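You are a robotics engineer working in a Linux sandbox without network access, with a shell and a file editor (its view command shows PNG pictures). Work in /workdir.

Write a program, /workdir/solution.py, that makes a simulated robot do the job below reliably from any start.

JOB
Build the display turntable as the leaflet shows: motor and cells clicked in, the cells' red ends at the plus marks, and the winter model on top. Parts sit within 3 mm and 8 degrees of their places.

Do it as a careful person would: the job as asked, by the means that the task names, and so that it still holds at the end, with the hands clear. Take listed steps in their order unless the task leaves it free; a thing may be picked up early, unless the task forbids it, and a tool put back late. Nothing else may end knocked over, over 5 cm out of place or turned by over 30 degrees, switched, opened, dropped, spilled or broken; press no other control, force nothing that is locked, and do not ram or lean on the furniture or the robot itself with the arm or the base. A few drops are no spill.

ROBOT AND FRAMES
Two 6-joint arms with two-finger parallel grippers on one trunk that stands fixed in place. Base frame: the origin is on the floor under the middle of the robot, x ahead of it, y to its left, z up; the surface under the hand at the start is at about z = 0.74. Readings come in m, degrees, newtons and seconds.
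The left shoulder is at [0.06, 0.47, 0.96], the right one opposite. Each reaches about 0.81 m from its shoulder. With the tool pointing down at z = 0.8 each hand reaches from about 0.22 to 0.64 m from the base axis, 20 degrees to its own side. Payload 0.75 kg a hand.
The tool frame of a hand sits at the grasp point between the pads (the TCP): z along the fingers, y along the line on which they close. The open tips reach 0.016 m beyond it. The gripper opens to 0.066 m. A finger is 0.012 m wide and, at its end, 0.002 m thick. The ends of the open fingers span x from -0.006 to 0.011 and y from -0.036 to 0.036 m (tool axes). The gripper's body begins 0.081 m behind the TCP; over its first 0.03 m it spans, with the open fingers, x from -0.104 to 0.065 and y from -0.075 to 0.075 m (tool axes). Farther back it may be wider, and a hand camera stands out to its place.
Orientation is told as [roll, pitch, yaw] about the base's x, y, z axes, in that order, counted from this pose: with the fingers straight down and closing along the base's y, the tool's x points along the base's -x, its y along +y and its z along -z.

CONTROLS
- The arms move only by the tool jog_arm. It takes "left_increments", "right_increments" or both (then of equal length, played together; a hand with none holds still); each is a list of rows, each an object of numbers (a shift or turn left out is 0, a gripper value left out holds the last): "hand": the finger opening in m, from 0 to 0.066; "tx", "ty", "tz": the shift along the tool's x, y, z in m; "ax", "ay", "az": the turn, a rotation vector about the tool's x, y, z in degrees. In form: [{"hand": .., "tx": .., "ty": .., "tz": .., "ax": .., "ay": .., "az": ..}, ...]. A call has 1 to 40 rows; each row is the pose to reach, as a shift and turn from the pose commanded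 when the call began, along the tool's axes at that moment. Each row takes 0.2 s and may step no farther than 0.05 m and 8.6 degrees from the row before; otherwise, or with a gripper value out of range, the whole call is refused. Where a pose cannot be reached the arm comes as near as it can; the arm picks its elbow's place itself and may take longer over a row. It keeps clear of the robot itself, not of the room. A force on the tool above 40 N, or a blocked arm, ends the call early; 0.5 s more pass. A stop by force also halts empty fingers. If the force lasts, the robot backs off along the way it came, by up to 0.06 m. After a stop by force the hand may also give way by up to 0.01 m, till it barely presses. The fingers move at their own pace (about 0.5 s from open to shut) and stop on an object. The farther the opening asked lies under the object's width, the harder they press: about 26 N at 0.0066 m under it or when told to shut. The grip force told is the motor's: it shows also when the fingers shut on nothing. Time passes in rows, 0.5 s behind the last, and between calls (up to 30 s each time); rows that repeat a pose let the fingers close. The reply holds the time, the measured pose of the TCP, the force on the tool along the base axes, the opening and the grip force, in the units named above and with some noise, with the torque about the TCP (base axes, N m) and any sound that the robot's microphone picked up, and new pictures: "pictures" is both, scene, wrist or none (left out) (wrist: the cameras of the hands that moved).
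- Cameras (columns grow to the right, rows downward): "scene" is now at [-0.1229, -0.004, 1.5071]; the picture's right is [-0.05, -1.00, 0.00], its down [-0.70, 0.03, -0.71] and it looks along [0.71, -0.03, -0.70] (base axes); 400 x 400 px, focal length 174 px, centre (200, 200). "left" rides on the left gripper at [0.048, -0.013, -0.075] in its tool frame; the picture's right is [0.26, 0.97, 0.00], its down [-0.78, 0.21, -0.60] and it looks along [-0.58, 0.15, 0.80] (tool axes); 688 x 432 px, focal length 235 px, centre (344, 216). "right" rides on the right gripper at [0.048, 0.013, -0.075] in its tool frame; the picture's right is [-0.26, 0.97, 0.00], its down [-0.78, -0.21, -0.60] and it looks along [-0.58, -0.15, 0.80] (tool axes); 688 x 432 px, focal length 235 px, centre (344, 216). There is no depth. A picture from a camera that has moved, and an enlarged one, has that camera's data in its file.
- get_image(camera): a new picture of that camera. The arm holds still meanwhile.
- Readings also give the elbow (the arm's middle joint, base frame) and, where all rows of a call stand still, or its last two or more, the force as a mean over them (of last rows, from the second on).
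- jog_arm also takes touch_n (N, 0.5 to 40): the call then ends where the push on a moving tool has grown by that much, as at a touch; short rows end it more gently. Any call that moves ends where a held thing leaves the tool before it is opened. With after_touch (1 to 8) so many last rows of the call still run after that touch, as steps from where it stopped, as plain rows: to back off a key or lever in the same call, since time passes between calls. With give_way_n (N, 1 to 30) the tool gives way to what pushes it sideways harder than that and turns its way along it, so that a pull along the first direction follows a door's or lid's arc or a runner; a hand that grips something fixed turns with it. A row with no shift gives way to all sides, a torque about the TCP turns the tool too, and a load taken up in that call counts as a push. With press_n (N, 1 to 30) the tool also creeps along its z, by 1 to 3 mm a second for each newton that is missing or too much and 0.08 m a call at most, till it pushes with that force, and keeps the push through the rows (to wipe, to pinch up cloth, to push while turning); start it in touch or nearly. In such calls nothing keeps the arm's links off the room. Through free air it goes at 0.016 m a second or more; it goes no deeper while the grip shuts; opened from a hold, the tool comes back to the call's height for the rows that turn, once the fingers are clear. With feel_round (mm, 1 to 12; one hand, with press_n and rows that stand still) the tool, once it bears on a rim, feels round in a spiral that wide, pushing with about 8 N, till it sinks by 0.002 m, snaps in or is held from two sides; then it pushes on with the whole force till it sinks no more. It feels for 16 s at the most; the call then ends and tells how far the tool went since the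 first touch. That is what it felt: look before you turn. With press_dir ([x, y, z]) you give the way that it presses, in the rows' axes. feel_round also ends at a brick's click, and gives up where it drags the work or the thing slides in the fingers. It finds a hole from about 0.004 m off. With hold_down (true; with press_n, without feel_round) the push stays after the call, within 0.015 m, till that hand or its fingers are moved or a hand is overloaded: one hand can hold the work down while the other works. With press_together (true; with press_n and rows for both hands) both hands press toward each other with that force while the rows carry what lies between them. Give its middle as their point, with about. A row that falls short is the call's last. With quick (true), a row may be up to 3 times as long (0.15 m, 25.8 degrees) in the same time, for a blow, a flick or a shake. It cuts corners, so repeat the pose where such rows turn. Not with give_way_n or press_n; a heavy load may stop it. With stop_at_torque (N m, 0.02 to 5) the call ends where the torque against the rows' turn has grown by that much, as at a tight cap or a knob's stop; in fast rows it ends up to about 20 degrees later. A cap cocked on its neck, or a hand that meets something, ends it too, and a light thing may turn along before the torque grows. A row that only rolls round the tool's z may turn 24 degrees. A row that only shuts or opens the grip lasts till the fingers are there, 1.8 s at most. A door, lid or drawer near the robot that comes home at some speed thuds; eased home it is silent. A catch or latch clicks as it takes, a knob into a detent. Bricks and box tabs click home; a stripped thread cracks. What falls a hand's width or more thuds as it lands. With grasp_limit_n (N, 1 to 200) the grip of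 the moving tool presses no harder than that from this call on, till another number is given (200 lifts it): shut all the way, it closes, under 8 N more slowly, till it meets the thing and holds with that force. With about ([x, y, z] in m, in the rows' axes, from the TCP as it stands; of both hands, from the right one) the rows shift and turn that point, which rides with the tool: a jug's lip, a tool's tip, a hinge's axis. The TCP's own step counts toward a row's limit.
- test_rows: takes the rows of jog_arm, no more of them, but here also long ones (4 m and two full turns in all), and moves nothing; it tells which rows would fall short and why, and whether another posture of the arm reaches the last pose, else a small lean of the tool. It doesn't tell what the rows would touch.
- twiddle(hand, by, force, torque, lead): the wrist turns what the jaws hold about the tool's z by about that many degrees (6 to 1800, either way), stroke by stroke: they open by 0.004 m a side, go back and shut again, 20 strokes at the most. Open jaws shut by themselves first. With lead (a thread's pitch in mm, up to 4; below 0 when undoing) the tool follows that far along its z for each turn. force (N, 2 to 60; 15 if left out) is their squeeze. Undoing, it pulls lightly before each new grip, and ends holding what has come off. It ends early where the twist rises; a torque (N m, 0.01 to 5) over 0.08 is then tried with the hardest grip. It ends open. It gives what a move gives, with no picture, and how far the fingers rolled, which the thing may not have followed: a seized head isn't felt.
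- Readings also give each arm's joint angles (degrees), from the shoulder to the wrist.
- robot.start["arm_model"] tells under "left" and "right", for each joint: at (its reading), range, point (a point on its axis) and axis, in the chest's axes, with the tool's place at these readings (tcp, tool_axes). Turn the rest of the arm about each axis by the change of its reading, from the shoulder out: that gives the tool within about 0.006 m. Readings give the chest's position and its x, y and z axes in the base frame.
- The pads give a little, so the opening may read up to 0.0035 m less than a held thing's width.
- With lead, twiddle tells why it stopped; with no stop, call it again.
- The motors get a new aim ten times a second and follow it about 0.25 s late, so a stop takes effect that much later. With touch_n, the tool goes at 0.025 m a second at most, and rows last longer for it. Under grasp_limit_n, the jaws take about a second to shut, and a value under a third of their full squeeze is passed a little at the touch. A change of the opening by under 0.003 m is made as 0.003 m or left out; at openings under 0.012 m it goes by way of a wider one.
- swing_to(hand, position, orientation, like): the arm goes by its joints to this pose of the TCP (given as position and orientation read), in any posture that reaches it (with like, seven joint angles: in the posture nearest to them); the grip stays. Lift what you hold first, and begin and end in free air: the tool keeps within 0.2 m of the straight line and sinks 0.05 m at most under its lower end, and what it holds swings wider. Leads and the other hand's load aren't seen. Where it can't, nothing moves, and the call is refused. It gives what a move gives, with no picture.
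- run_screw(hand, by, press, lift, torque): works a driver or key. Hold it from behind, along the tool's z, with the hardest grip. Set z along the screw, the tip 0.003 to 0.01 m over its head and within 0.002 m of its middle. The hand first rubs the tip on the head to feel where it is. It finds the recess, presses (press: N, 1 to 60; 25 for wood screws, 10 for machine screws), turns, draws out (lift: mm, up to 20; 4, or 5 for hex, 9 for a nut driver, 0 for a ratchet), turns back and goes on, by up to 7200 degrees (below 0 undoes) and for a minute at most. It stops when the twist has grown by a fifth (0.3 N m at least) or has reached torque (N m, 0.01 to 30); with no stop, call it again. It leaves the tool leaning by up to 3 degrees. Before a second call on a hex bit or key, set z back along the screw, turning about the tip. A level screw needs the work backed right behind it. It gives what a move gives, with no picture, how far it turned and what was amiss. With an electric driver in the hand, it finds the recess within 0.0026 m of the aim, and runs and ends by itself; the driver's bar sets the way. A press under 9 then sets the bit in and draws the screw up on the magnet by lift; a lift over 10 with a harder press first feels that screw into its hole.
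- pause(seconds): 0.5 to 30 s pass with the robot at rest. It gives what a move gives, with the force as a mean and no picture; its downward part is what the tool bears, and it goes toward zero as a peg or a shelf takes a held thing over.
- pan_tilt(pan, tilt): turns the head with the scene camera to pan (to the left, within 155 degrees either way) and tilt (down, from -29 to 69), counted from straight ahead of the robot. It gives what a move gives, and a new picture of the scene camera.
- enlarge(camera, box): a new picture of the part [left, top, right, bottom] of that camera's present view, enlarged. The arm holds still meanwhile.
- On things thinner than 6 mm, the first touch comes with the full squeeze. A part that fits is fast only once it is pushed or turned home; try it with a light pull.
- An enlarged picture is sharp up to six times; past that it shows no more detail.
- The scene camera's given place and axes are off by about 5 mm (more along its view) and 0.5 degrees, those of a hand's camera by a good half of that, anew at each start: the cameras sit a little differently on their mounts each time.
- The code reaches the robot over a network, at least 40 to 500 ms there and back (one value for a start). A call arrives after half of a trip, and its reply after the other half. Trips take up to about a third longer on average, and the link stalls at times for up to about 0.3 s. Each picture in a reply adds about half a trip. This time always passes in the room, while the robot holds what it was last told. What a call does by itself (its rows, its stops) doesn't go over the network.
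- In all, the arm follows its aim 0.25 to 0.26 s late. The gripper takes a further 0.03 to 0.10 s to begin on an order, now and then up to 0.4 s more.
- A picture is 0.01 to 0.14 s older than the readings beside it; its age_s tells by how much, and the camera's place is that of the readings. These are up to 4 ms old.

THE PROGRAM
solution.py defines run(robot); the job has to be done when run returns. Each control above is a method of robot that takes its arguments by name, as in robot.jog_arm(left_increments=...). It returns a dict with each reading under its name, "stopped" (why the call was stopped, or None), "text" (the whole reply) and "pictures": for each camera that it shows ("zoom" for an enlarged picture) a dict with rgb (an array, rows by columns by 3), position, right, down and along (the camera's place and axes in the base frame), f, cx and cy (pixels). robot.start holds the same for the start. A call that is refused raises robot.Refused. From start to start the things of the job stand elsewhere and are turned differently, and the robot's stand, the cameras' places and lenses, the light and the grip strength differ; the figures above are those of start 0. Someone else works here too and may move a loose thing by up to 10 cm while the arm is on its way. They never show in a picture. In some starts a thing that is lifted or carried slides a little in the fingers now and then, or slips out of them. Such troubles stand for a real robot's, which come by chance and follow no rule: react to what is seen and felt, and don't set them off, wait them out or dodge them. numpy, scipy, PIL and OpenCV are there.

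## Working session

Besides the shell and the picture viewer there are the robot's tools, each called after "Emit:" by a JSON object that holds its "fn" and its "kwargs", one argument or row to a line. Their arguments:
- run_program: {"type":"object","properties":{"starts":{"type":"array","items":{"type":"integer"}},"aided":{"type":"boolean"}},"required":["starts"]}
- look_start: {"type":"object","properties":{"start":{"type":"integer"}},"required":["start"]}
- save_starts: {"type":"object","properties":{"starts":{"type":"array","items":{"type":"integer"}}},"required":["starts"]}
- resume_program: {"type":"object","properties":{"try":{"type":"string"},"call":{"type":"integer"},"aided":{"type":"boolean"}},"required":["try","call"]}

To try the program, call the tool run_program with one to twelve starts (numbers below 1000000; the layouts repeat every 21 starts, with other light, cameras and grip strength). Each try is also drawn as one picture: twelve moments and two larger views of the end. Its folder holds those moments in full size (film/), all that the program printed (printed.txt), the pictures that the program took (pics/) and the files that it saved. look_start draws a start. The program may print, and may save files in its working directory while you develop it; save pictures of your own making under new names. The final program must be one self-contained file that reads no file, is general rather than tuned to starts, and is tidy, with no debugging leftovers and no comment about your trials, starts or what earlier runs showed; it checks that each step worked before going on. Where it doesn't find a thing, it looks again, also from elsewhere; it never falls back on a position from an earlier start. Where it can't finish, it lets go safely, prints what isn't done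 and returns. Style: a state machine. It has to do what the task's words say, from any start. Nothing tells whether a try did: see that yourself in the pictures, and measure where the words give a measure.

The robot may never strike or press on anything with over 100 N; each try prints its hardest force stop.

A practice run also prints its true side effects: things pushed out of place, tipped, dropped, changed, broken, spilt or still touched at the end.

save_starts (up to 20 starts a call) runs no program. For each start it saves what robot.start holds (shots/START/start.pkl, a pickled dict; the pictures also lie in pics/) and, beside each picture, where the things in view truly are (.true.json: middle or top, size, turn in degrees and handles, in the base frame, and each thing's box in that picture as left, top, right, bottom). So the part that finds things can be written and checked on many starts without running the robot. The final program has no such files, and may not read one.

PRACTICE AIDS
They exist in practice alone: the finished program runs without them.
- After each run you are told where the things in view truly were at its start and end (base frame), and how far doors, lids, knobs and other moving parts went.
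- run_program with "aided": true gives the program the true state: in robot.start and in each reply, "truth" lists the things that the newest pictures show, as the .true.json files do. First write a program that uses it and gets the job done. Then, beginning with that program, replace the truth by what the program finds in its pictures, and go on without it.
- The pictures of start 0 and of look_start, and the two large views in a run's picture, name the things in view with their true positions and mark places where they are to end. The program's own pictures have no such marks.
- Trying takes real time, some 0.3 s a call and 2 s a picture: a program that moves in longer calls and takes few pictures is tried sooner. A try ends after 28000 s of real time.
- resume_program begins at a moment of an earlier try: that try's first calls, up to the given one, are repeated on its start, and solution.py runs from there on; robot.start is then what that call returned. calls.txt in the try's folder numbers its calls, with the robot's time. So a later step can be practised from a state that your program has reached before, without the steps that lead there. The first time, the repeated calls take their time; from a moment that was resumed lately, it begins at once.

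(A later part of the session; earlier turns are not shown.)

```bash
cd /workdir; cat src/d_arm.py src/e_parts.py
```

```text
# ---------------------------------------------------------------- arms

JOINTS = [0, 1, 3, 4, 5, 6]
TIPS = frame((3.8 * MM, 0, 14.9 * MM))
OPEN = .066
SLACK = np.radians([[-.17, -1.9, -.7, -.12, -.25, -.15], [.15, -.3, .1, .12, .15, .15]])
SLACK_RANGE = np.radians([.3, 1, .6, .4, .5, .4])
STIFFNESS = np.array([43, 265, 227, 10, 37, 10])


def read_pose(reply, side):
    roll, pitch, yaw = np.radians(reply[side + '_orientation'])
    return frame(reply[side + '_position'], turn(Z * yaw) @ turn(Y * pitch) @ turn(X * roll) @ TOOL_DOWN)


class Arm:
    """One arm, steered by its joints.  Its poses are those of the grip frame, corrected by the calibration."""

    def __init__(self, robot, side):
        self.robot, self.side, self.sign = robot, side, 1 if side == 'left' else -1
        start, model = robot.start, robot.start['arm_model'][side]
        chest = frame(start['chest position'], np.array(start['chest axes'], float).T)
        self.zero = np.radians(model['at'])[JOINTS]
        self.points = carry(chest, np.array(model['point'])[JOINTS])
        self.axes = unit(np.array(model['axis'])[JOINTS] @ chest[:3, :3].T)
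        self.tool = chest @ frame(model['tcp'], turn(turn_vector(np.array(model['tool_axes'], float).T)))
        self.limits = np.clip(np.radians(model['range'])[JOINTS] + [3 * DEG, -3 * DEG],
                              np.radians([[-170], [-45], [20], [-100], [18], [-170]]),
                              np.radians([[170], [66], [155], [100], [115], [170]]))
        self.shoulder = self.points[1]
        self.nominal_mount = inverse(read_pose(start, side)) @ camera_pose(start['pictures'][side])
        self.mount, self.offsets = self.nominal_mount, np.zeros(6)
        self.grip_in_camera = inverse(self.mount) @ TIPS
        self.gains = grey_gains(start['pictures'][side]['rgb'])
        self.slack, self.held, self.load = SLACK.copy(), np.eye(4), 0.
        self.aim, self.clicked = None, False
        self.take(start)

    def chain(self, joints):
        """The tool's pose as the motors tell it, and how it changes with each joint."""
        rotation, shift, axes, points = np.eye(3), np.zeros(3), np.empty((6, 3)), np.empty((6, 3))
        for i in range(6):
            axes[i], points[i] = rotation @ self.axes[i], rotation @ self.points[i] + shift
            rotation = rotation @ turn(self.axes[i] * (joints[i] - self.zero[i]))
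            shift = points[i] - rotation @ self.points[i]
        pose = frame(shift, rotation) @ self.tool
        return pose, np.c_[axes, np.cross(axes, pose[:3, 3] - points)].T

    def unchain(self, pose, joints):
        for _ in range(25):
            now, slopes = self.chain(joints)
            miss = difference(pose, now)
            if np.abs(miss).max() < 2e-5:
                return joints
            step = np.linalg.solve(slopes.T @ slopes + 1e-6 * np.eye(6), slopes.T @ miss)
            joints = joints + step / max(1, np.abs(step).max() / .5)
        return None

    def camera(self, joints):
        return self.chain(joints + self.offsets)[0] @ self.mount

    @property
    def pose(self):
        return self.camera(self.joints) @ self.grip_in_camera

    def stretch(self, pose):
        """The distance from the shoulder to the wrist at this pose."""
        return norm(pose[:3, 3] - .215 * pose[:3, 2] - self.shoulder)

    def solve(self, pose, near=None):
        """The joint readings that give this pose, or None where it is out of easy reach."""
        tool = pose @ inverse(self.mount @ self.grip_in_camera)
        if near is None:
            wrist = tool[:3, 3] - .2 * tool[:3, 2] - self.shoulder
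            if norm(wrist) > .62:
                return None
            near = np.radians([0, 30, 80, 0, 70, 0])
            for joint in (0, 5):
                now, slopes = self.chain(near)
                angle = heading(wrist) - heading(now[:3, 3] - self.shoulder) if joint == 0 else \
                    heading(tool[:3, 1]) - heading(now[:3, 1])
                near[joint] += wrapped(angle) * np.sign(slopes[2, joint])
        joints = self.unchain(tool, near + self.offsets)
        if joints is None:
            return None
        joints = wrapped(joints - self.offsets)
        return joints if ((joints > self.limits[:, 0]) & (joints < self.limits[:, 1])).all() else None

    def take(self, reply):
        rough = np.radians(reply[self.side + '_joint angles'])[JOINTS]
        fine = self.unchain(read_pose(reply, self.side), rough)
        self.joints = rough if fine is None or np.abs(fine - rough).max() > DEG else fine
        self.gap, self.force = reply[self.side + '_finger_gap'], np.array(reply[self.side + '_contact_force'])
        self.reply, self.clicked = reply, self.clicked or any(word in str(reply.get('heard')) for word in ('snap', 'click'))

    def wait(self, seconds=.5):
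        self.take(self.robot.pause(seconds=seconds))

    def swing(self, joints):
        """An absolute move, after which the commanded pose is known."""
        tool = self.chain(joints)[0]
        r = tool[:3, :3] @ TOOL_DOWN.T
        angles = np.degrees([np.arctan2(r[2, 1], r[2, 2]), -np.arcsin(r[2, 0]), np.arctan2(r[1, 0], r[0, 0])])
        self.take(self.robot.swing_to(hand=self.side, position=tool[:3, 3].tolist(), orientation=angles.tolist(),
                                      like=np.insert(np.degrees(joints), 2, 0).tolist()))
        self.aim = None if self.reply['stopped'] else joints

    def command(self, aims, gap=None, **options):
        """Plays joint aims as rows."""
        if self.aim is None:
            self.swing(self.joints + self.slack.mean(0))
        dense, last = [], self.aim
        for aim in aims:
            speeds = np.array([self.chain(joints)[1] @ (aim - last) for joints in np.linspace(last, aim, 3)])
            count = int(max(norm(speeds[:, :3]).max() / (7.5 * DEG), norm(speeds[:, 3:]).max() / .044)) + 1
            dense += list(np.linspace(last, aim, count + 1)[1:])
            last = aim
        for first in range(0, len(dense), 40):
            origin, rows = inverse(self.chain(self.aim)[0]), []
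            for aim in dense[first:first + 40]:
                step = origin @ self.chain(aim)[0]
                values = np.r_[step[:3, 3], np.degrees(turn_vector(step[:3, :3]))].tolist()
                rows.append(dict(zip(('tx', 'ty', 'tz', 'ax', 'ay', 'az'), values), **({} if gap is None else {'hand': gap})))
            self.take(self.robot.jog_arm(**{self.side + '_increments': rows}, **options))
            self.aim = aim
            if self.reply['stopped']:
                self.aim = self.joints
                raise Trouble(f"the {self.side} arm was stopped: {self.reply['stopped']}")
            if 'out of reach' in self.reply['text']:
                self.aim = None
                raise Trouble(f'the {self.side} arm fell short')

    def lead(self, joints, force):
        """How far the soft joints' aims must lie ahead for the hand to bear this weight."""
        return self.chain(joints)[1][5] * force / STIFFNESS

    def follow(self, path, gap=None, learn=False, extra=0.):
        """Moves through joint readings, each joint led by the lag that its friction needs that way."""
        if self.aim is None:
            self.swing(self.joints + self.slack.mean(0))
        lag, last, aims = np.clip(self.aim - self.joints - self.lead(self.joints, self.load), *self.slack), self.joints, []
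        for joints in path:
            way = np.where(np.abs(joints - last) > .03 * DEG, np.sign(joints - last), 0)
            lag = np.where(way > 0, self.slack[1], np.where(way < 0, self.slack[0], lag))
            aims.append(joints + lag + extra + self.lead(joints, self.load))
            last = joints
        self.command(aims, gap)
        if learn:
            for row, sign in enumerate((-1, 1)):
                self.slack[row] += np.where(way == sign, .4 * np.clip(last - self.joints, -.5 * DEG, .5 * DEG), 0)
            self.slack = np.clip(self.slack, SLACK - SLACK_RANGE, SLACK + SLACK_RANGE)
            self.slack[0] = self.slack.min(0)

    def line(self, pose, stride=.03, near=False):
        """Joint readings along the straight way to a pose."""
        goal = self.solve(pose, self.joints if near else None)
        if goal is None:
            raise Trouble(f'a place is out of the {self.side} arm\'s reach')
        start = self.pose[:3, 3]
        count = int(max(norm(pose[:3, 3] - start) / stride, np.abs(goal - self.joints).max() / (6.5 * DEG))) + 1
        path = []
        for share in np.arange(1, count) / count:
            joints = self.joints + share * (goal - self.joints)
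            facing = (self.camera(joints) @ self.grip_in_camera)[:3, :3]
            straight = self.solve(frame(start + share * (pose[:3, 3] - start), facing), joints)
            path.append(joints if straight is None else straight)
        return path + [goal]

    def move(self, pose, gap=None, stride=.03):
        self.follow(self.line(pose, stride), gap)

    def miss(self, goal, joints=None):
        """How far what is held (or the fingers' end) stands from the goal."""
        return difference(self.camera(self.joints if joints is None else joints) @ self.grip_in_camera @ self.held, goal)

    def slopes(self):
        return np.array([self.miss(self.pose @ self.held, self.joints + step) / 1e-3 for step in np.eye(6) * 1e-3]).T

    def nudge(self, goal, leeway, gap=None, learn=True, extra=0.):
        """A small move that spares the sticky shoulder and elbow as far as the leeway in height allows."""
        slopes = self.slopes()
        for free in ([0, 3, 4, 5], [0, 1, 3, 4, 5], [0, 1, 2, 3, 4, 5]):
            joints, weights = self.joints.copy(), np.array([.02, .02, .02, 1, 1, 1 in free])
            for _ in range(3):
                joints[free] -= np.linalg.lstsq(slopes[:, free] * weights[:, None], self.miss(goal, joints) * weights)[0]
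            left = self.miss(goal, joints)
            if norm(left[:3]) < 1.2 * DEG and abs(left[5]) < leeway:
                break
        rows = 2 + int(norm(self.miss(goal)[3:]) / .005)
        self.follow(np.linspace(self.joints, joints, rows + 1)[1:], gap, learn, extra)

    def settle(self, goal, within=.7 * MM, leeway=2.5 * MM, gap=None):
        """Corrects in free air till the goal is met."""
        for _ in range(10):
            miss = self.miss(goal)
            if norm(miss[3:5]) < within and abs(miss[5]) < leeway and norm(miss[:3]) < 1.6 * DEG:
                return True
            self.nudge(goal, leeway, gap)
        return False

    def rise(self, height):
        """Goes straight up to this height of the fingers' end, or as far as the arm reaches; learns what it carries."""
        for _ in range(4):
            pose = self.pose
            steps = np.arange(height - pose[2, 3], 4 * MM, -5 * MM)
            goal = next((shifted(pose, Z * step) for step in steps if self.solve(shifted(pose, Z * step), self.joints) is not None), None)
            if goal is None:
                return
            self.follow(self.line(goal, .008, near=True))
            if self.load and goal[2, 3] - self.pose[2, 3] > 5 * MM:
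                self.load = min(self.load + 2, 10)

    def sink(self, goal, depth=0., firmness=3, step=3 * MM, free=np.inf):
        """Goes down over the goal in small steps, to that depth or till it bears; gives the height left.

        Above the height that is free, it gets back in line before each step."""
        stalls, patience = 0, 12
        for _ in range(60):
            miss = self.miss(goal)
            height = miss[5]
            if height < 1 * MM - depth or stalls > firmness:
                break
            if height > free and patience and norm(miss[3:5]) > .8 * MM:
                self.nudge(shifted(goal, Z * height), 2 * MM)
                patience -= 1
                continue
            self.nudge(shifted(goal, Z * max(height - step, -depth)), .5 * MM, learn=False, extra=np.eye(6)[1] * stalls * .3 * DEG)
            stalls = stalls + 1 if height - self.miss(goal)[5] < .6 * MM else max(stalls - 1, 0)
        return self.miss(goal)[5]

    def press(self, force):
        """Pushes straight down from where it stands, by leading each joint as far as its share of the push bends it."""
        self.command(np.linspace(self.aim, self.joints + self.slack.mean(0) + self.lead(self.joints, -force), 5)[1:])

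    def relax(self):
        self.follow([self.joints])

    def grip(self, gap, **options):
        self.command([self.aim], gap, **options)

    def look(self, at=None, zoom=1.):
        """A new picture of the hand's camera, enlarged round a point."""
        if at is None:
            picture = self.robot.get_image(camera=self.side)['pictures'][self.side]
        else:
            whole = View(self.robot.start['pictures'][self.side], self.camera(self.joints), self.gains)
            half = whole.size / zoom / 2
            middle = np.clip(whole.project(at), half, whole.size - half)
            picture = self.robot.enlarge(camera=self.side, box=np.r_[middle - half, middle + half].tolist())['pictures']['zoom']
        joints = self.unchain(camera_pose(picture) @ inverse(self.nominal_mount), self.joints)
        self.joints = self.joints if joints is None else joints
        view = View(picture, self.camera(self.joints), self.gains)
        view.screens = [(hand_shape(self.gap), self.grip_in_camera)]
        return view


class Calibration:
    """A Kalman filter over both arms' joint offsets and camera mounts, the base's place and the table's height."""

    def __init__(self, arms, table):
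        self.arms, self.mounts = arms, [arm.mount for arm in arms]
        self.state = np.r_[np.zeros(27), table]
        arm = np.r_[np.array([1.5, .6, .6, 2.5, 2.5, 2.5]) * DEG, spread(.3, 1.2)]
        self.covariance = np.diag(np.r_[arm, arm, 0, 0, 0, 2 * MM] ** 2)
        self.drift = np.diag(np.r_[np.tile(np.r_[np.full(6, .02 * DEG), spread(.01, .03)], 2), np.zeros(4)] ** 2)

    @property
    def table(self):
        return self.state[27]

    @staticmethod
    def base_in(state):
        return flat(state[24], state[25], state[27] + FLOOR, state[26])

    @property
    def base(self):
        return self.base_in(self.state)

    def base_moved(self, pose):
        self.state[24:27] = pose[0, 3], pose[1, 3], heading(pose[:3, 0])
        self.covariance[24:27], self.covariance[:, 24:27] = 0, 0
        self.covariance[24:27, 24:27] = np.diag([.05, .05, .3]) ** 2

    def update(self, arm, view, sighting):
        """Takes in one sight of the base, unless it is too surprising; tells whether it did."""
        index, base_in_camera = self.arms.index(arm), inverse(view.pose) @ sighting.pose
        axes = np.kron(np.eye(2), view.pose[:3, :3])
        noise = np.diag(spread(.12, .3) ** 2) + 2 * axes.T @ sighting.covariance @ axes

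        def miss(state):
            own = state[12 * index:12 * index + 12]
            camera = arm.chain(arm.joints + own[:6])[0] @ nudged(self.mounts[index], own[6:])
            return difference(inverse(camera) @ self.base_in(state), base_in_camera)

        covariance, state = self.covariance + self.drift, self.state
        for _ in range(3):
            slopes = np.array([(miss(state + step) - miss(state - step)) / 2e-3 for step in np.eye(28) * 1e-3]).T
            innovation = slopes @ (state - self.state) - miss(state)
            doubt = np.linalg.inv(slopes @ covariance @ slopes.T + noise)
            gain = covariance @ slopes.T @ doubt
            state = self.state + gain @ innovation
        self.surprise = np.sqrt(innovation @ doubt @ innovation)
        if self.surprise < 8:
            self.state, self.covariance = state, covariance - gain @ slopes @ covariance
            for each, mount, own in zip(self.arms, self.mounts, state[:24].reshape(2, 12)):
                each.offsets, each.mount = own[:6], nudged(mount, own[6:])
        return self.surprise < 8




# ---------------------------------------------------------------- parts

def turns(axis, degrees):
    return [frame(rotation=turn(axis * angle * DEG)) for angle in degrees]


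def stance(height, tipped=0.):
    return frame(Z * height * MM, turn(Y * tipped * DEG))


@dataclass
class Hold:
    """Where the fingers take a part, in its own frame and in millimetres."""
    width: float
    height: float
    lowest: float
    spins: tuple = (0,)
    cost: float = 0.
    fits_seat: bool = True

    @property
    def opening(self):
        return min(OPEN, (self.width + 12) * MM)

    def poses(self, pitch, roll=0.):
        """The grip frames, as deep as the lowest corner of the open fingers allows."""
        corner = 5 * abs(np.sin(pitch)) + self.opening / MM / 2 * abs(np.sin(roll))
        depth = min((self.height - self.lowest - corner) / np.cos(pitch) / np.cos(roll), 12)
        lean = frame(Z * self.height * MM, turn(Y * pitch) @ TOOL_DOWN) @ frame(Z * depth * MM)
        return [spin @ lean for spin in turns(Z, self.spins)] if depth > 1.8 else []


@dataclass
class Grip:
    """A hold with the hand leaning in one way, and the turns of the part that it serves for."""
    hold: Hold
    pose: np.ndarray
    twins: list
    pitch: float
    cost: float


@dataclass(eq=False)
class Kind:
    """A sort of part.  Its axis is the one that it is round about; its first stance is the one it is taken in."""
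    name: str
    shape: Shape
    cue: str
    count: int
    axis: np.ndarray
    stances: list
    holds: list
    entry: float = 0.
    weight: float = 0.
    blur: float = 0.
    creases: bool = False
    plain: float = .8

    def __post_init__(self):
        self.radius = norm(self.shape.corners[:, :2]).max()
        self.middle = (self.shape.corners.max(0) + self.shape.corners.min(0)) / 2

    @property
    def twins(self):
        """Turns that leave the part as it is, as far as they matter to the hand."""
        if self.axis is X:
            return turns(X, (0, -8, 8, -16, 16))
        return turns(Z, range(0, 360, 15) if self.axis is Z else (0,))

    @property
    def grips(self):
        grips = []
        for hold, pitch, roll in itertools.product(self.holds, range(-40, 41, 8), (0, 8, 16) if self.axis is X else (0,)):
            twins = turns(X, {roll, -roll}) if self.axis is X else self.twins
            cost = hold.cost + (abs(pitch) + 1.5 * roll) / 10 + (pitch / 25) ** 2
            grips += [Grip(hold, pose, twins, pitch, cost) for pose in hold.poses(pitch * DEG, roll * DEG)]
        return sorted(grips, key=lambda grip: grip.cost)

    def tidied(self, pose):
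        """The same pose with the part's z as near to upright as a turn about its axis gets it."""
        return pose @ frame(rotation=turn(X * np.arctan2(-pose[2, 1], pose[2, 2]))) if self.axis is X else pose

    def lying(self, place, stances):
        """The poses that it may have at this place on the table."""
        return [flat(*place, yaw * DEG) @ each for each in stances
                for yaw in ((0,) if self.axis is not None and abs(each[2, :3] @ self.axis) > .99 else range(0, 360, 12))]

    def search(self, backdrop, poses, radius):
        return [search(backdrop, self.shape, poses, radius, self.blur).pose]

    def fit(self, backdrop, pose, deviation, prior=None):
        return fit(backdrop, self.shape, pose, pose if prior is None else prior, deviation, self.blur, creases=self.creases)

    def locate(self, backdrop, poses, radius, height=1.):
        """The best sighting near the poses: as they lie, or raised and tilted if that is clearly better."""
        deviation = spread([.1, .1, .1 if len(poses) == 1 and self.axis is Z else 10], [10, 10, height / 20])
        level = max((self.fit(backdrop, pose, deviation) for pose in self.search(backdrop, poses, radius)), key=lambda s: s.score)
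        free = self.fit(backdrop, level.pose, np.maximum(deviation, spread(8, 5 * height)))
        best = free if free.score > level.score + .12 else level
        return Sighting(self.tidied(best.pose), best.score)

    def recognise(self, backdrop, place, radius):
        """The best sighting near a place on the ground, in whatever stance."""
        proper = self.locate(backdrop, self.lying(place, self.stances[:1]), radius)
        if proper.score > .85 or len(self.stances) == 1:
            return proper
        tumbled = self.locate(backdrop, self.lying(place, self.stances[1:]), radius)
        return tumbled if tumbled.score > proper.score + .1 else proper


class Model(Kind):
    def __post_init__(self):
        super().__post_init__()
        self.markings = Camouflage(self.shape)

    def search(self, backdrop, poses, radius):
        return self.markings.search(backdrop, poses, radius)

    def fit(self, backdrop, pose, deviation, prior=None):
        return self.markings.fit(backdrop, pose, pose if prior is None else prior, deviation)


ACROSS, LENGTHWISE = (0, 180), (90, 270)


def askew(spins, degrees):
    return [spin + side * degrees for spin in spins for side in (1, -1)]


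BASE = Kind('base', base_shape(), 'dark', 1, None, [stance(FLOOR / MM)], [Hold(8, 42, 33, range(0, 360, 20))], weight=4)
PLATTER = Kind('platter', platter_shape(), 'felt', 1, Z, [stance(0)], [Hold(36, 31, 24.5)], 24 * MM, 1.5)
MODEL = Model('model', model_shape(), 'winter', 1, None, [stance(0)],
              [Hold(50, 33, 24, LENGTHWISE), Hold(54, 33, 24, askew(LENGTHWISE, 20), 6, False)], 18 * MM, .5)
LARGE_GEAR = Kind('large gear', gear_shape(28.85, 9, 4.3, 'white'), 'white', 1, Z, [stance(0), stance(13, 180)],
                  [Hold(18, 11.5, 6.8)], 33 * MM, blur=MM)
SMALL_GEAR = Kind('small gear', gear_shape(17.45, 7, 3.2, 'yellow'), 'yellow', 1, Z, [stance(0), stance(13, 180)],
                  [Hold(14, 11.5, 6.8)], 16 * MM, blur=MM)
CELL = Kind('cell', cell_shape(), 'green', 2, X, [stance(7)],
            [Hold(14, 0, -5.2, ACROSS), Hold(50, 0, -5.5, LENGTHWISE, 2, False),
             Hold(15, 0, -5.5, askew(ACROSS, 22), 5, False)], 13 * MM)
ROLLER = Kind('roller', roller_shape(), 'orange', 3, X, [stance(9), stance(9.3, 55)],
              [Hold(18, 0, -5.2, ACROSS), Hold(19, 0, -7, LENGTHWISE + ACROSS, 2, False),
               Hold(19, 0, -7, askew(ACROSS, 30) + askew(ACROSS, 60), 5, False)], 7 * MM, creases=True)
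MOTOR = Kind('motor', motor_shape(), 'brass', 1, Z, [stance(0), stance(12, 90)], [Hold(24, 15, 10.5)],
             8 * MM, blur=.8 * MM, creases=True, plain=.65)


@dataclass(eq=False)
class Step:
    """One part's place in the base's frame; a click is pressed home with the forces in turn."""
    kind: Kind
    seat: np.ndarray
    forces: tuple = ()

    @property
    def seats(self):
        flips = turns(Z, ACROSS if self.kind is ROLLER else (0,))
        return [self.seat @ flip @ twin for flip in flips for twin in self.kind.twins]


CLICK = (8, 14, 22, 32, 45)
STEPS = [Step(CELL, spot(0, y, 8.6), CLICK) for y in BAYS] + [Step(MOTOR, spot(*RING, .5), CLICK)] + \
        [Step(LARGE_GEAR, spot(0, 0, 18)), Step(SMALL_GEAR, spot(*POST, 18))] + \
        [Step(ROLLER, spot(0, 0, 0, degrees) @ spot(72, 0, 27)) for degrees in FORKS] + \
        [Step(PLATTER, spot(0, 0, 27)), Step(MODEL, spot(0, 0, 48))]


@dataclass(eq=False)
class Thing:
    kind: Kind
    pose: np.ndarray
    score: float = 1.

    @property
    def body(self):
        return self.kind.shape, self.pose

    @property
    def middle(self):
        return carry(self.pose, self.kind.middle)
```

```bash
cd /workdir; cat src/f_survey.py src/g_plan.py
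```

```text
# ---------------------------------------------------------------- the table

CORNER, EXTENT = np.array([.17, .60]), (690, 1240)


def disc(radius):
    return cv2.getStructuringElement(cv2.MORPH_ELLIPSE, (2 * int(radius) + 1,) * 2)


def mosaic(robot, table, correction):
    """The table as the scene camera sees it, put together from enlargements and redrawn as from straight above."""
    picture = robot.pan_tilt(pan=0, tilt=48)['pictures']['scene']
    gains = grey_gains(picture['rgb'])
    whole = View(picture, shifted(camera_pose(picture), correction), gains)
    view = overhead(whole.pose[:3, 3], table, CORNER, EXTENT)
    columns, rows = np.meshgrid(*map(np.arange, EXTENT))
    points = np.dstack([CORNER[0] + columns * MM, CORNER[1] - rows * MM, np.full(rows.shape, table)])
    pixels = whole.project(points)
    coarse = sample(whole.image, pixels)
    total, weights = coarse * 1e-3, np.full(rows.shape, 1e-3)
    size, wanted = whole.size[0] * max(whole.f / 900, 1 / 6), pixels[::10, ::10].reshape(-1, 2)
    wanted = wanted[whole.inside(wanted, 1)]
    bands = int(np.ptp(wanted[:, 1]) / (size - 2)) + 1
    borders = np.linspace(wanted[:, 1].min(), wanted[:, 1].max(), bands + 1)
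    for top, first, last in zip(np.linspace(borders[0], borders[-1] - size, bands), borders, borders[1:]):
        across = wanted[(wanted[:, 1] >= first) & (wanted[:, 1] <= last), 0]
        for left in np.linspace(across.min(), across.max() - size, int(np.ptp(across) / (size - 2)) + 1):
            corner = np.clip([left, top], 0, whole.size - size)
            picture = robot.enlarge(camera='scene', box=np.r_[corner, corner + size].tolist())['pictures']['zoom']
            tile = View(picture, shifted(camera_pose(picture), correction), gains)
            pixels = tile.project(points)
            weight, fine = np.clip(np.minimum(pixels, tile.size - 1 - pixels).min(2), 0, 15), sample(tile.image, pixels)
            total += fine * (weight[..., None] * np.median((coarse[weight > 0] + 1) / (fine[weight > 0] + 1), 0))
            weights += weight
    view.image = evened(total / weights[..., None])
    return view


def evened(image):
    """The picture with the table's own slow shading and tint taken out."""
    u, v = np.meshgrid(*(np.linspace(-1, 1, n) for n in image.shape[1::-1]))
    terms = np.dstack([u ** i * v ** j for i in range(3) for j in range(4)])
    some, logs = terms[::8, ::8], np.log(cv2.blur(image, (5, 5))[::8, ::8] + 1)
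    ground = np.median(logs, (0, 1))
    for tolerance in (.4, .25, .15, .12):
        miss = logs - ground
        plain = (np.abs(miss.mean(2)) < tolerance) & (np.ptp(miss, axis=2) < tolerance / 4)
        factors = np.linalg.solve(some[plain].T @ some[plain] + np.eye(12), some[plain].T @ (logs[plain] - 5))
        ground = 5 + some @ factors
    return (image * PAINTS['table'] / np.exp(5 + terms @ factors)).astype(np.float32)


class Survey:
    """Finds the things on the table, and the clutter between them, in a mosaic."""

    def __init__(self, view, table, done, doubted):
        self.view, self.table, self.doubted = view, table, doubted
        self.things, self.seated, self.base = [], [], None
        smooth = cv2.GaussianBlur(view.image, (0, 0), 1) + 4
        self.level = smooth.mean(2) / PAINTS['table'][0]
        self.tint = smooth / smooth.mean(2, keepdims=True) - 1
        self.grain = np.abs(cv2.GaussianBlur(np.log(self.level), (0, 0), 3) - np.log(self.level))
        self.open = np.ones(self.level.shape, bool)
        self.find(PLATTER, 1)
        covered = any(step.kind is PLATTER for step in done)
        self.base = None if covered else next(iter(self.find(BASE, 1)), None)
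        self.leaflet = self.find_leaflet()
        self.open &= self.leaflet == 0
        if self.base:
            self.things.remove(self.base)
            self.open |= self.silhouette(self.base)
            self.seated = [Thing(step.kind, self.base.pose @ step.seat) for step in done]
            for thing in self.seated:
                self.open &= ~self.silhouette(thing, 3)
        for kind in (MODEL, LARGE_GEAR, CELL, ROLLER, SMALL_GEAR, MOTOR):
            self.find(kind, kind.count - sum(step.kind is kind for step in done))
        if self.base:
            self.open &= ~self.silhouette(self.base)

    def silhouette(self, thing, margin=1):
        return cv2.dilate((Drawing(self.view, [thing.body]).nearness > 0).astype(np.uint8), disc(margin)) > 0

    def ground(self, place):
        """The height of what a thing at this place lies on."""
        in_base = self.base and norm(place[:2] - self.base.pose[:2, 3]) < BASE.radius - .008
        return self.table + FLOOR * bool(in_base)

    def cue(self, kind):
        """How much the surroundings of each pixel look like this kind; also the height at which they do."""
        if kind is BASE:
            ring = np.pad(disc(80), 18) < disc(98)
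            return cv2.filter2D((self.open & (self.level < .45)) * 1., -1, ring / ring.sum()), .012
        if kind is MODEL:
            alike, radius, height = np.clip(self.grain / .06, 0, 1) * (norm(self.tint) < .15) * (self.level > .4), 35, .03
        else:
            tint = COLOURS[PAINT[kind.cue]] / COLOURS[PAINT[kind.cue]].mean() - 1
            along = self.tint @ tint / (tint @ tint)
            aside = norm(self.tint - along[..., None] * tint) / norm(tint)
            alike = np.clip(3 * along - 1.2, 0, 1) * np.clip(2 - 4 * aside / np.maximum(along, .1), 0, 1) * (along < 2.5)
            radius, height = {PLATTER: (80, .021), MOTOR: (5, .021), CELL: (9, .009)}.get(kind, (.8 * kind.radius / MM, .009))
        return cv2.filter2D(alike * self.open, -1, disc(radius) / disc(radius).sum()), height

    def find(self, kind, count):
        """Tries the likeliest spots for so many things of a kind, and keeps those whose shape fits best."""
        if not count:
            return []
        strength, height = self.cue(kind)
        radius = {MODEL: .048, BASE: .025, PLATTER: .025, CELL: .022}.get(kind, .014)
        known = [thing.body for thing in self.things + self.seated + [self.base] if thing]
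        found, kept = [], []
        for _ in range(count + 5):
            _, best, _, pixel = cv2.minMaxLoc(strength)
            if best < .12 or sum(thing.score > .8 for thing in kept) >= count:
                break
            cv2.circle(strength, pixel, int(min(kind.radius / MM + 5, 22 + .6 * kind.radius / MM)), 0, -1)
            ground = self.ground(self.view.on_level(np.array(pixel), self.table + FLOOR + height))
            place = self.view.on_level(np.array(pixel), ground + height) - Z * height
            backdrop = Drawing(self.view.around(place + Z * height, kind.radius + radius + .035), known)
            sighting = kind.recognise(backdrop, place, radius)
            doubts = sum(other is kind and norm(where[:2] - sighting.pose[:2, 3]) < .015 for other, where in self.doubted)
            found.append(Thing(kind, sighting.pose, sighting.score - .1 * doubts))
            kept = []
            for thing in sorted(found, key=lambda thing: -thing.score):
                if thing.score > .5 and len(kept) < count and all(norm(thing.middle - other.middle) > .012 for other in kept):
                    kept.append(thing)
        for thing in kept:
            self.things.append(thing)
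            self.open &= ~self.silhouette(thing)
        return kept

    def foreground(self):
        """What is neither table nor one of the things."""
        odd = (norm(self.tint) > .045) | (self.grain > .07) | (self.level < .4)
        unexplained = cv2.erode(self.open.astype(np.uint8), disc(4))
        odd = cv2.morphologyEx(odd.astype(np.uint8) & unexplained, cv2.MORPH_CLOSE, disc(2))
        return cv2.morphologyEx(ndimage.binary_fill_holes(odd).astype(np.uint8), cv2.MORPH_OPEN, disc(4))

    def find_leaflet(self):
        """Heights of what stands at the far side, taken as a card that leans back from its foot."""
        _, labels, stats, _ = cv2.connectedComponentsWithStats(self.foreground())
        wide = [label for label in np.unique(labels[:, -20:]) if label and
                stats[label, cv2.CC_STAT_AREA] > 5000 and stats[label, cv2.CC_STAT_LEFT] > EXTENT[0] / 2]
        behind = np.maximum.accumulate(cv2.dilate(np.isin(labels, wide).astype(np.uint8), disc(4)), axis=1)
        return np.minimum(np.cumsum(behind, axis=1) * 2 * MM, .3)

    def clutter(self):
        """Heights of everything but the things: the wooden rests are low, anything else may not be."""
        wooden = cv2.blur((self.tint[..., 0] - self.tint[..., 2] > .25) * 1., (25, 25)) > .2
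        return np.maximum(self.leaflet, self.foreground() * np.where(wooden, .011, .03)).astype(np.float32)


# ---------------------------------------------------------------- planning

def hand_cloud(gap):
    """Points on the outside of the hand in the grip frame; those of its body lie a little beyond it."""
    points = []
    for back in (0, 3, 6, 10, 15, 21, 28, 36, 45, 60, 76):
        low, high = -5 - .355 * back, 5 + min(.2 * back, 11)
        for x, share in zip(np.linspace(low, high, 5 + back // 6), np.linspace(0, 1, 5 + back // 6)):
            points += [(x, side * (gap / MM / 2 + y), -back) for side in (1, -1)
                       for y in (.1 * back, 1.5 + (.28 + .17 * share) * back)]
    for (low, high), half, back in (((-38, 22), 62, 70), ((25, 72), 36, 72), ((-110, 64), 77, 88)):
        points += [(x, y, -back) for x in np.linspace(low, high, 8) for y in np.linspace(-half, half, 9)]
    return np.array(points) * MM


class Relief:
    """The heights of what stands on the table, widened by several margins (in millimetres)."""

    def __init__(self, things, clutter, table):
        self.tops = np.maximum(heights([thing.body for thing in things], table, CORNER, EXTENT)[0], clutter)
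        self.widened = {margin: table + cv2.dilate(self.tops, disc(margin)) for margin in (1, 3, 6)}
        self.widened[18] = table + cv2.dilate(self.tops, np.ones((37, 37)))

    @staticmethod
    def at(layer, points):
        columns, rows = np.clip(np.round((points[:, :2] - CORNER) * (1, -1) / MM).astype(int), 0, np.array(EXTENT) - 1).T
        return layer[rows, columns]

    def room(self, points, margin):
        """How far the lowest of the points is above what lies under it."""
        return (points[:, 2] - self.at(self.widened[margin], points)).min()

    def tightness(self, points):
        return next((cost for margin, cost in ((6, 0), (3, 1.5), (1, 5)) if self.room(points, margin) > .5 * MM), np.inf)

    def spots(self, xs, ys):
        """Places on a grid, and the distance from each to the nearest thing."""
        places = np.array([(x, y, 0) for x in xs for y in ys])
        return places, self.at(cv2.distanceTransform((self.tops < 2 * MM).astype(np.uint8), cv2.DIST_L2, 5), places) * MM


def easiest(arm, poses, gap, relief, offset=0., limit=np.inf):
    """Of these poses of the hand the one that the arm takes with the most ease and room: its cost and index."""
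    cloud, best = hand_cloud(gap), (limit, None)
    for stretch, index in sorted((arm.stretch(pose), index) for index, pose in enumerate(poses)):
        pose, cost = poses[index], max(stretch - .55, 0) / .025 + max(.3 - stretch, 0) / .025
        if stretch > .593 or cost >= best[0]:
            continue
        cost += relief.tightness(carry(pose, cloud) + offset)
        joints = arm.solve(pose) if cost < best[0] else None
        if joints is not None and arm.solve(shifted(pose, Z * .05), joints) is not None:
            spare = np.minimum(joints - arm.limits[:, 0], arm.limits[:, 1] - joints)
            cost += abs(joints[5]) / 5 + np.maximum(1 - spare / (10 * DEG), 0).sum() * 2
            if cost < best[0]:
                best = cost, index
    return best if best[1] is not None else (np.inf, None)


@dataclass
class Plan:
    """How one arm takes a thing to one of its targets."""
    cost: float
    arm: Arm
    grip: Grip
    pick: np.ndarray


def plan_move(arms, thing, targets, seating, before, after, offset=0.):
    """The cheapest plan, or None; the reliefs show what is round the thing before and after the move."""
    best = None
    for grip, arm in itertools.product(thing.kind.grips, arms):
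        limit = (best.cost if best else np.inf) - grip.cost
        if limit <= 0:
            break
        if seating and not (grip.hold.fits_seat and abs(grip.pitch) <= 24):
            continue
        picks = [thing.pose @ twin @ grip.pose for twin in grip.twins]
        pick_cost, index = easiest(arm, picks, grip.hold.opening, before, offset, limit)
        if index is None:
            continue
        release = (grip.hold.width + 7) * MM
        place_cost, place = easiest(arm, [target @ grip.pose for target in targets], release, after, 0., limit - pick_cost)
        if place is not None:
            best = Plan(grip.cost + pick_cost + place_cost, arm, grip, picks[index])
    return best
```

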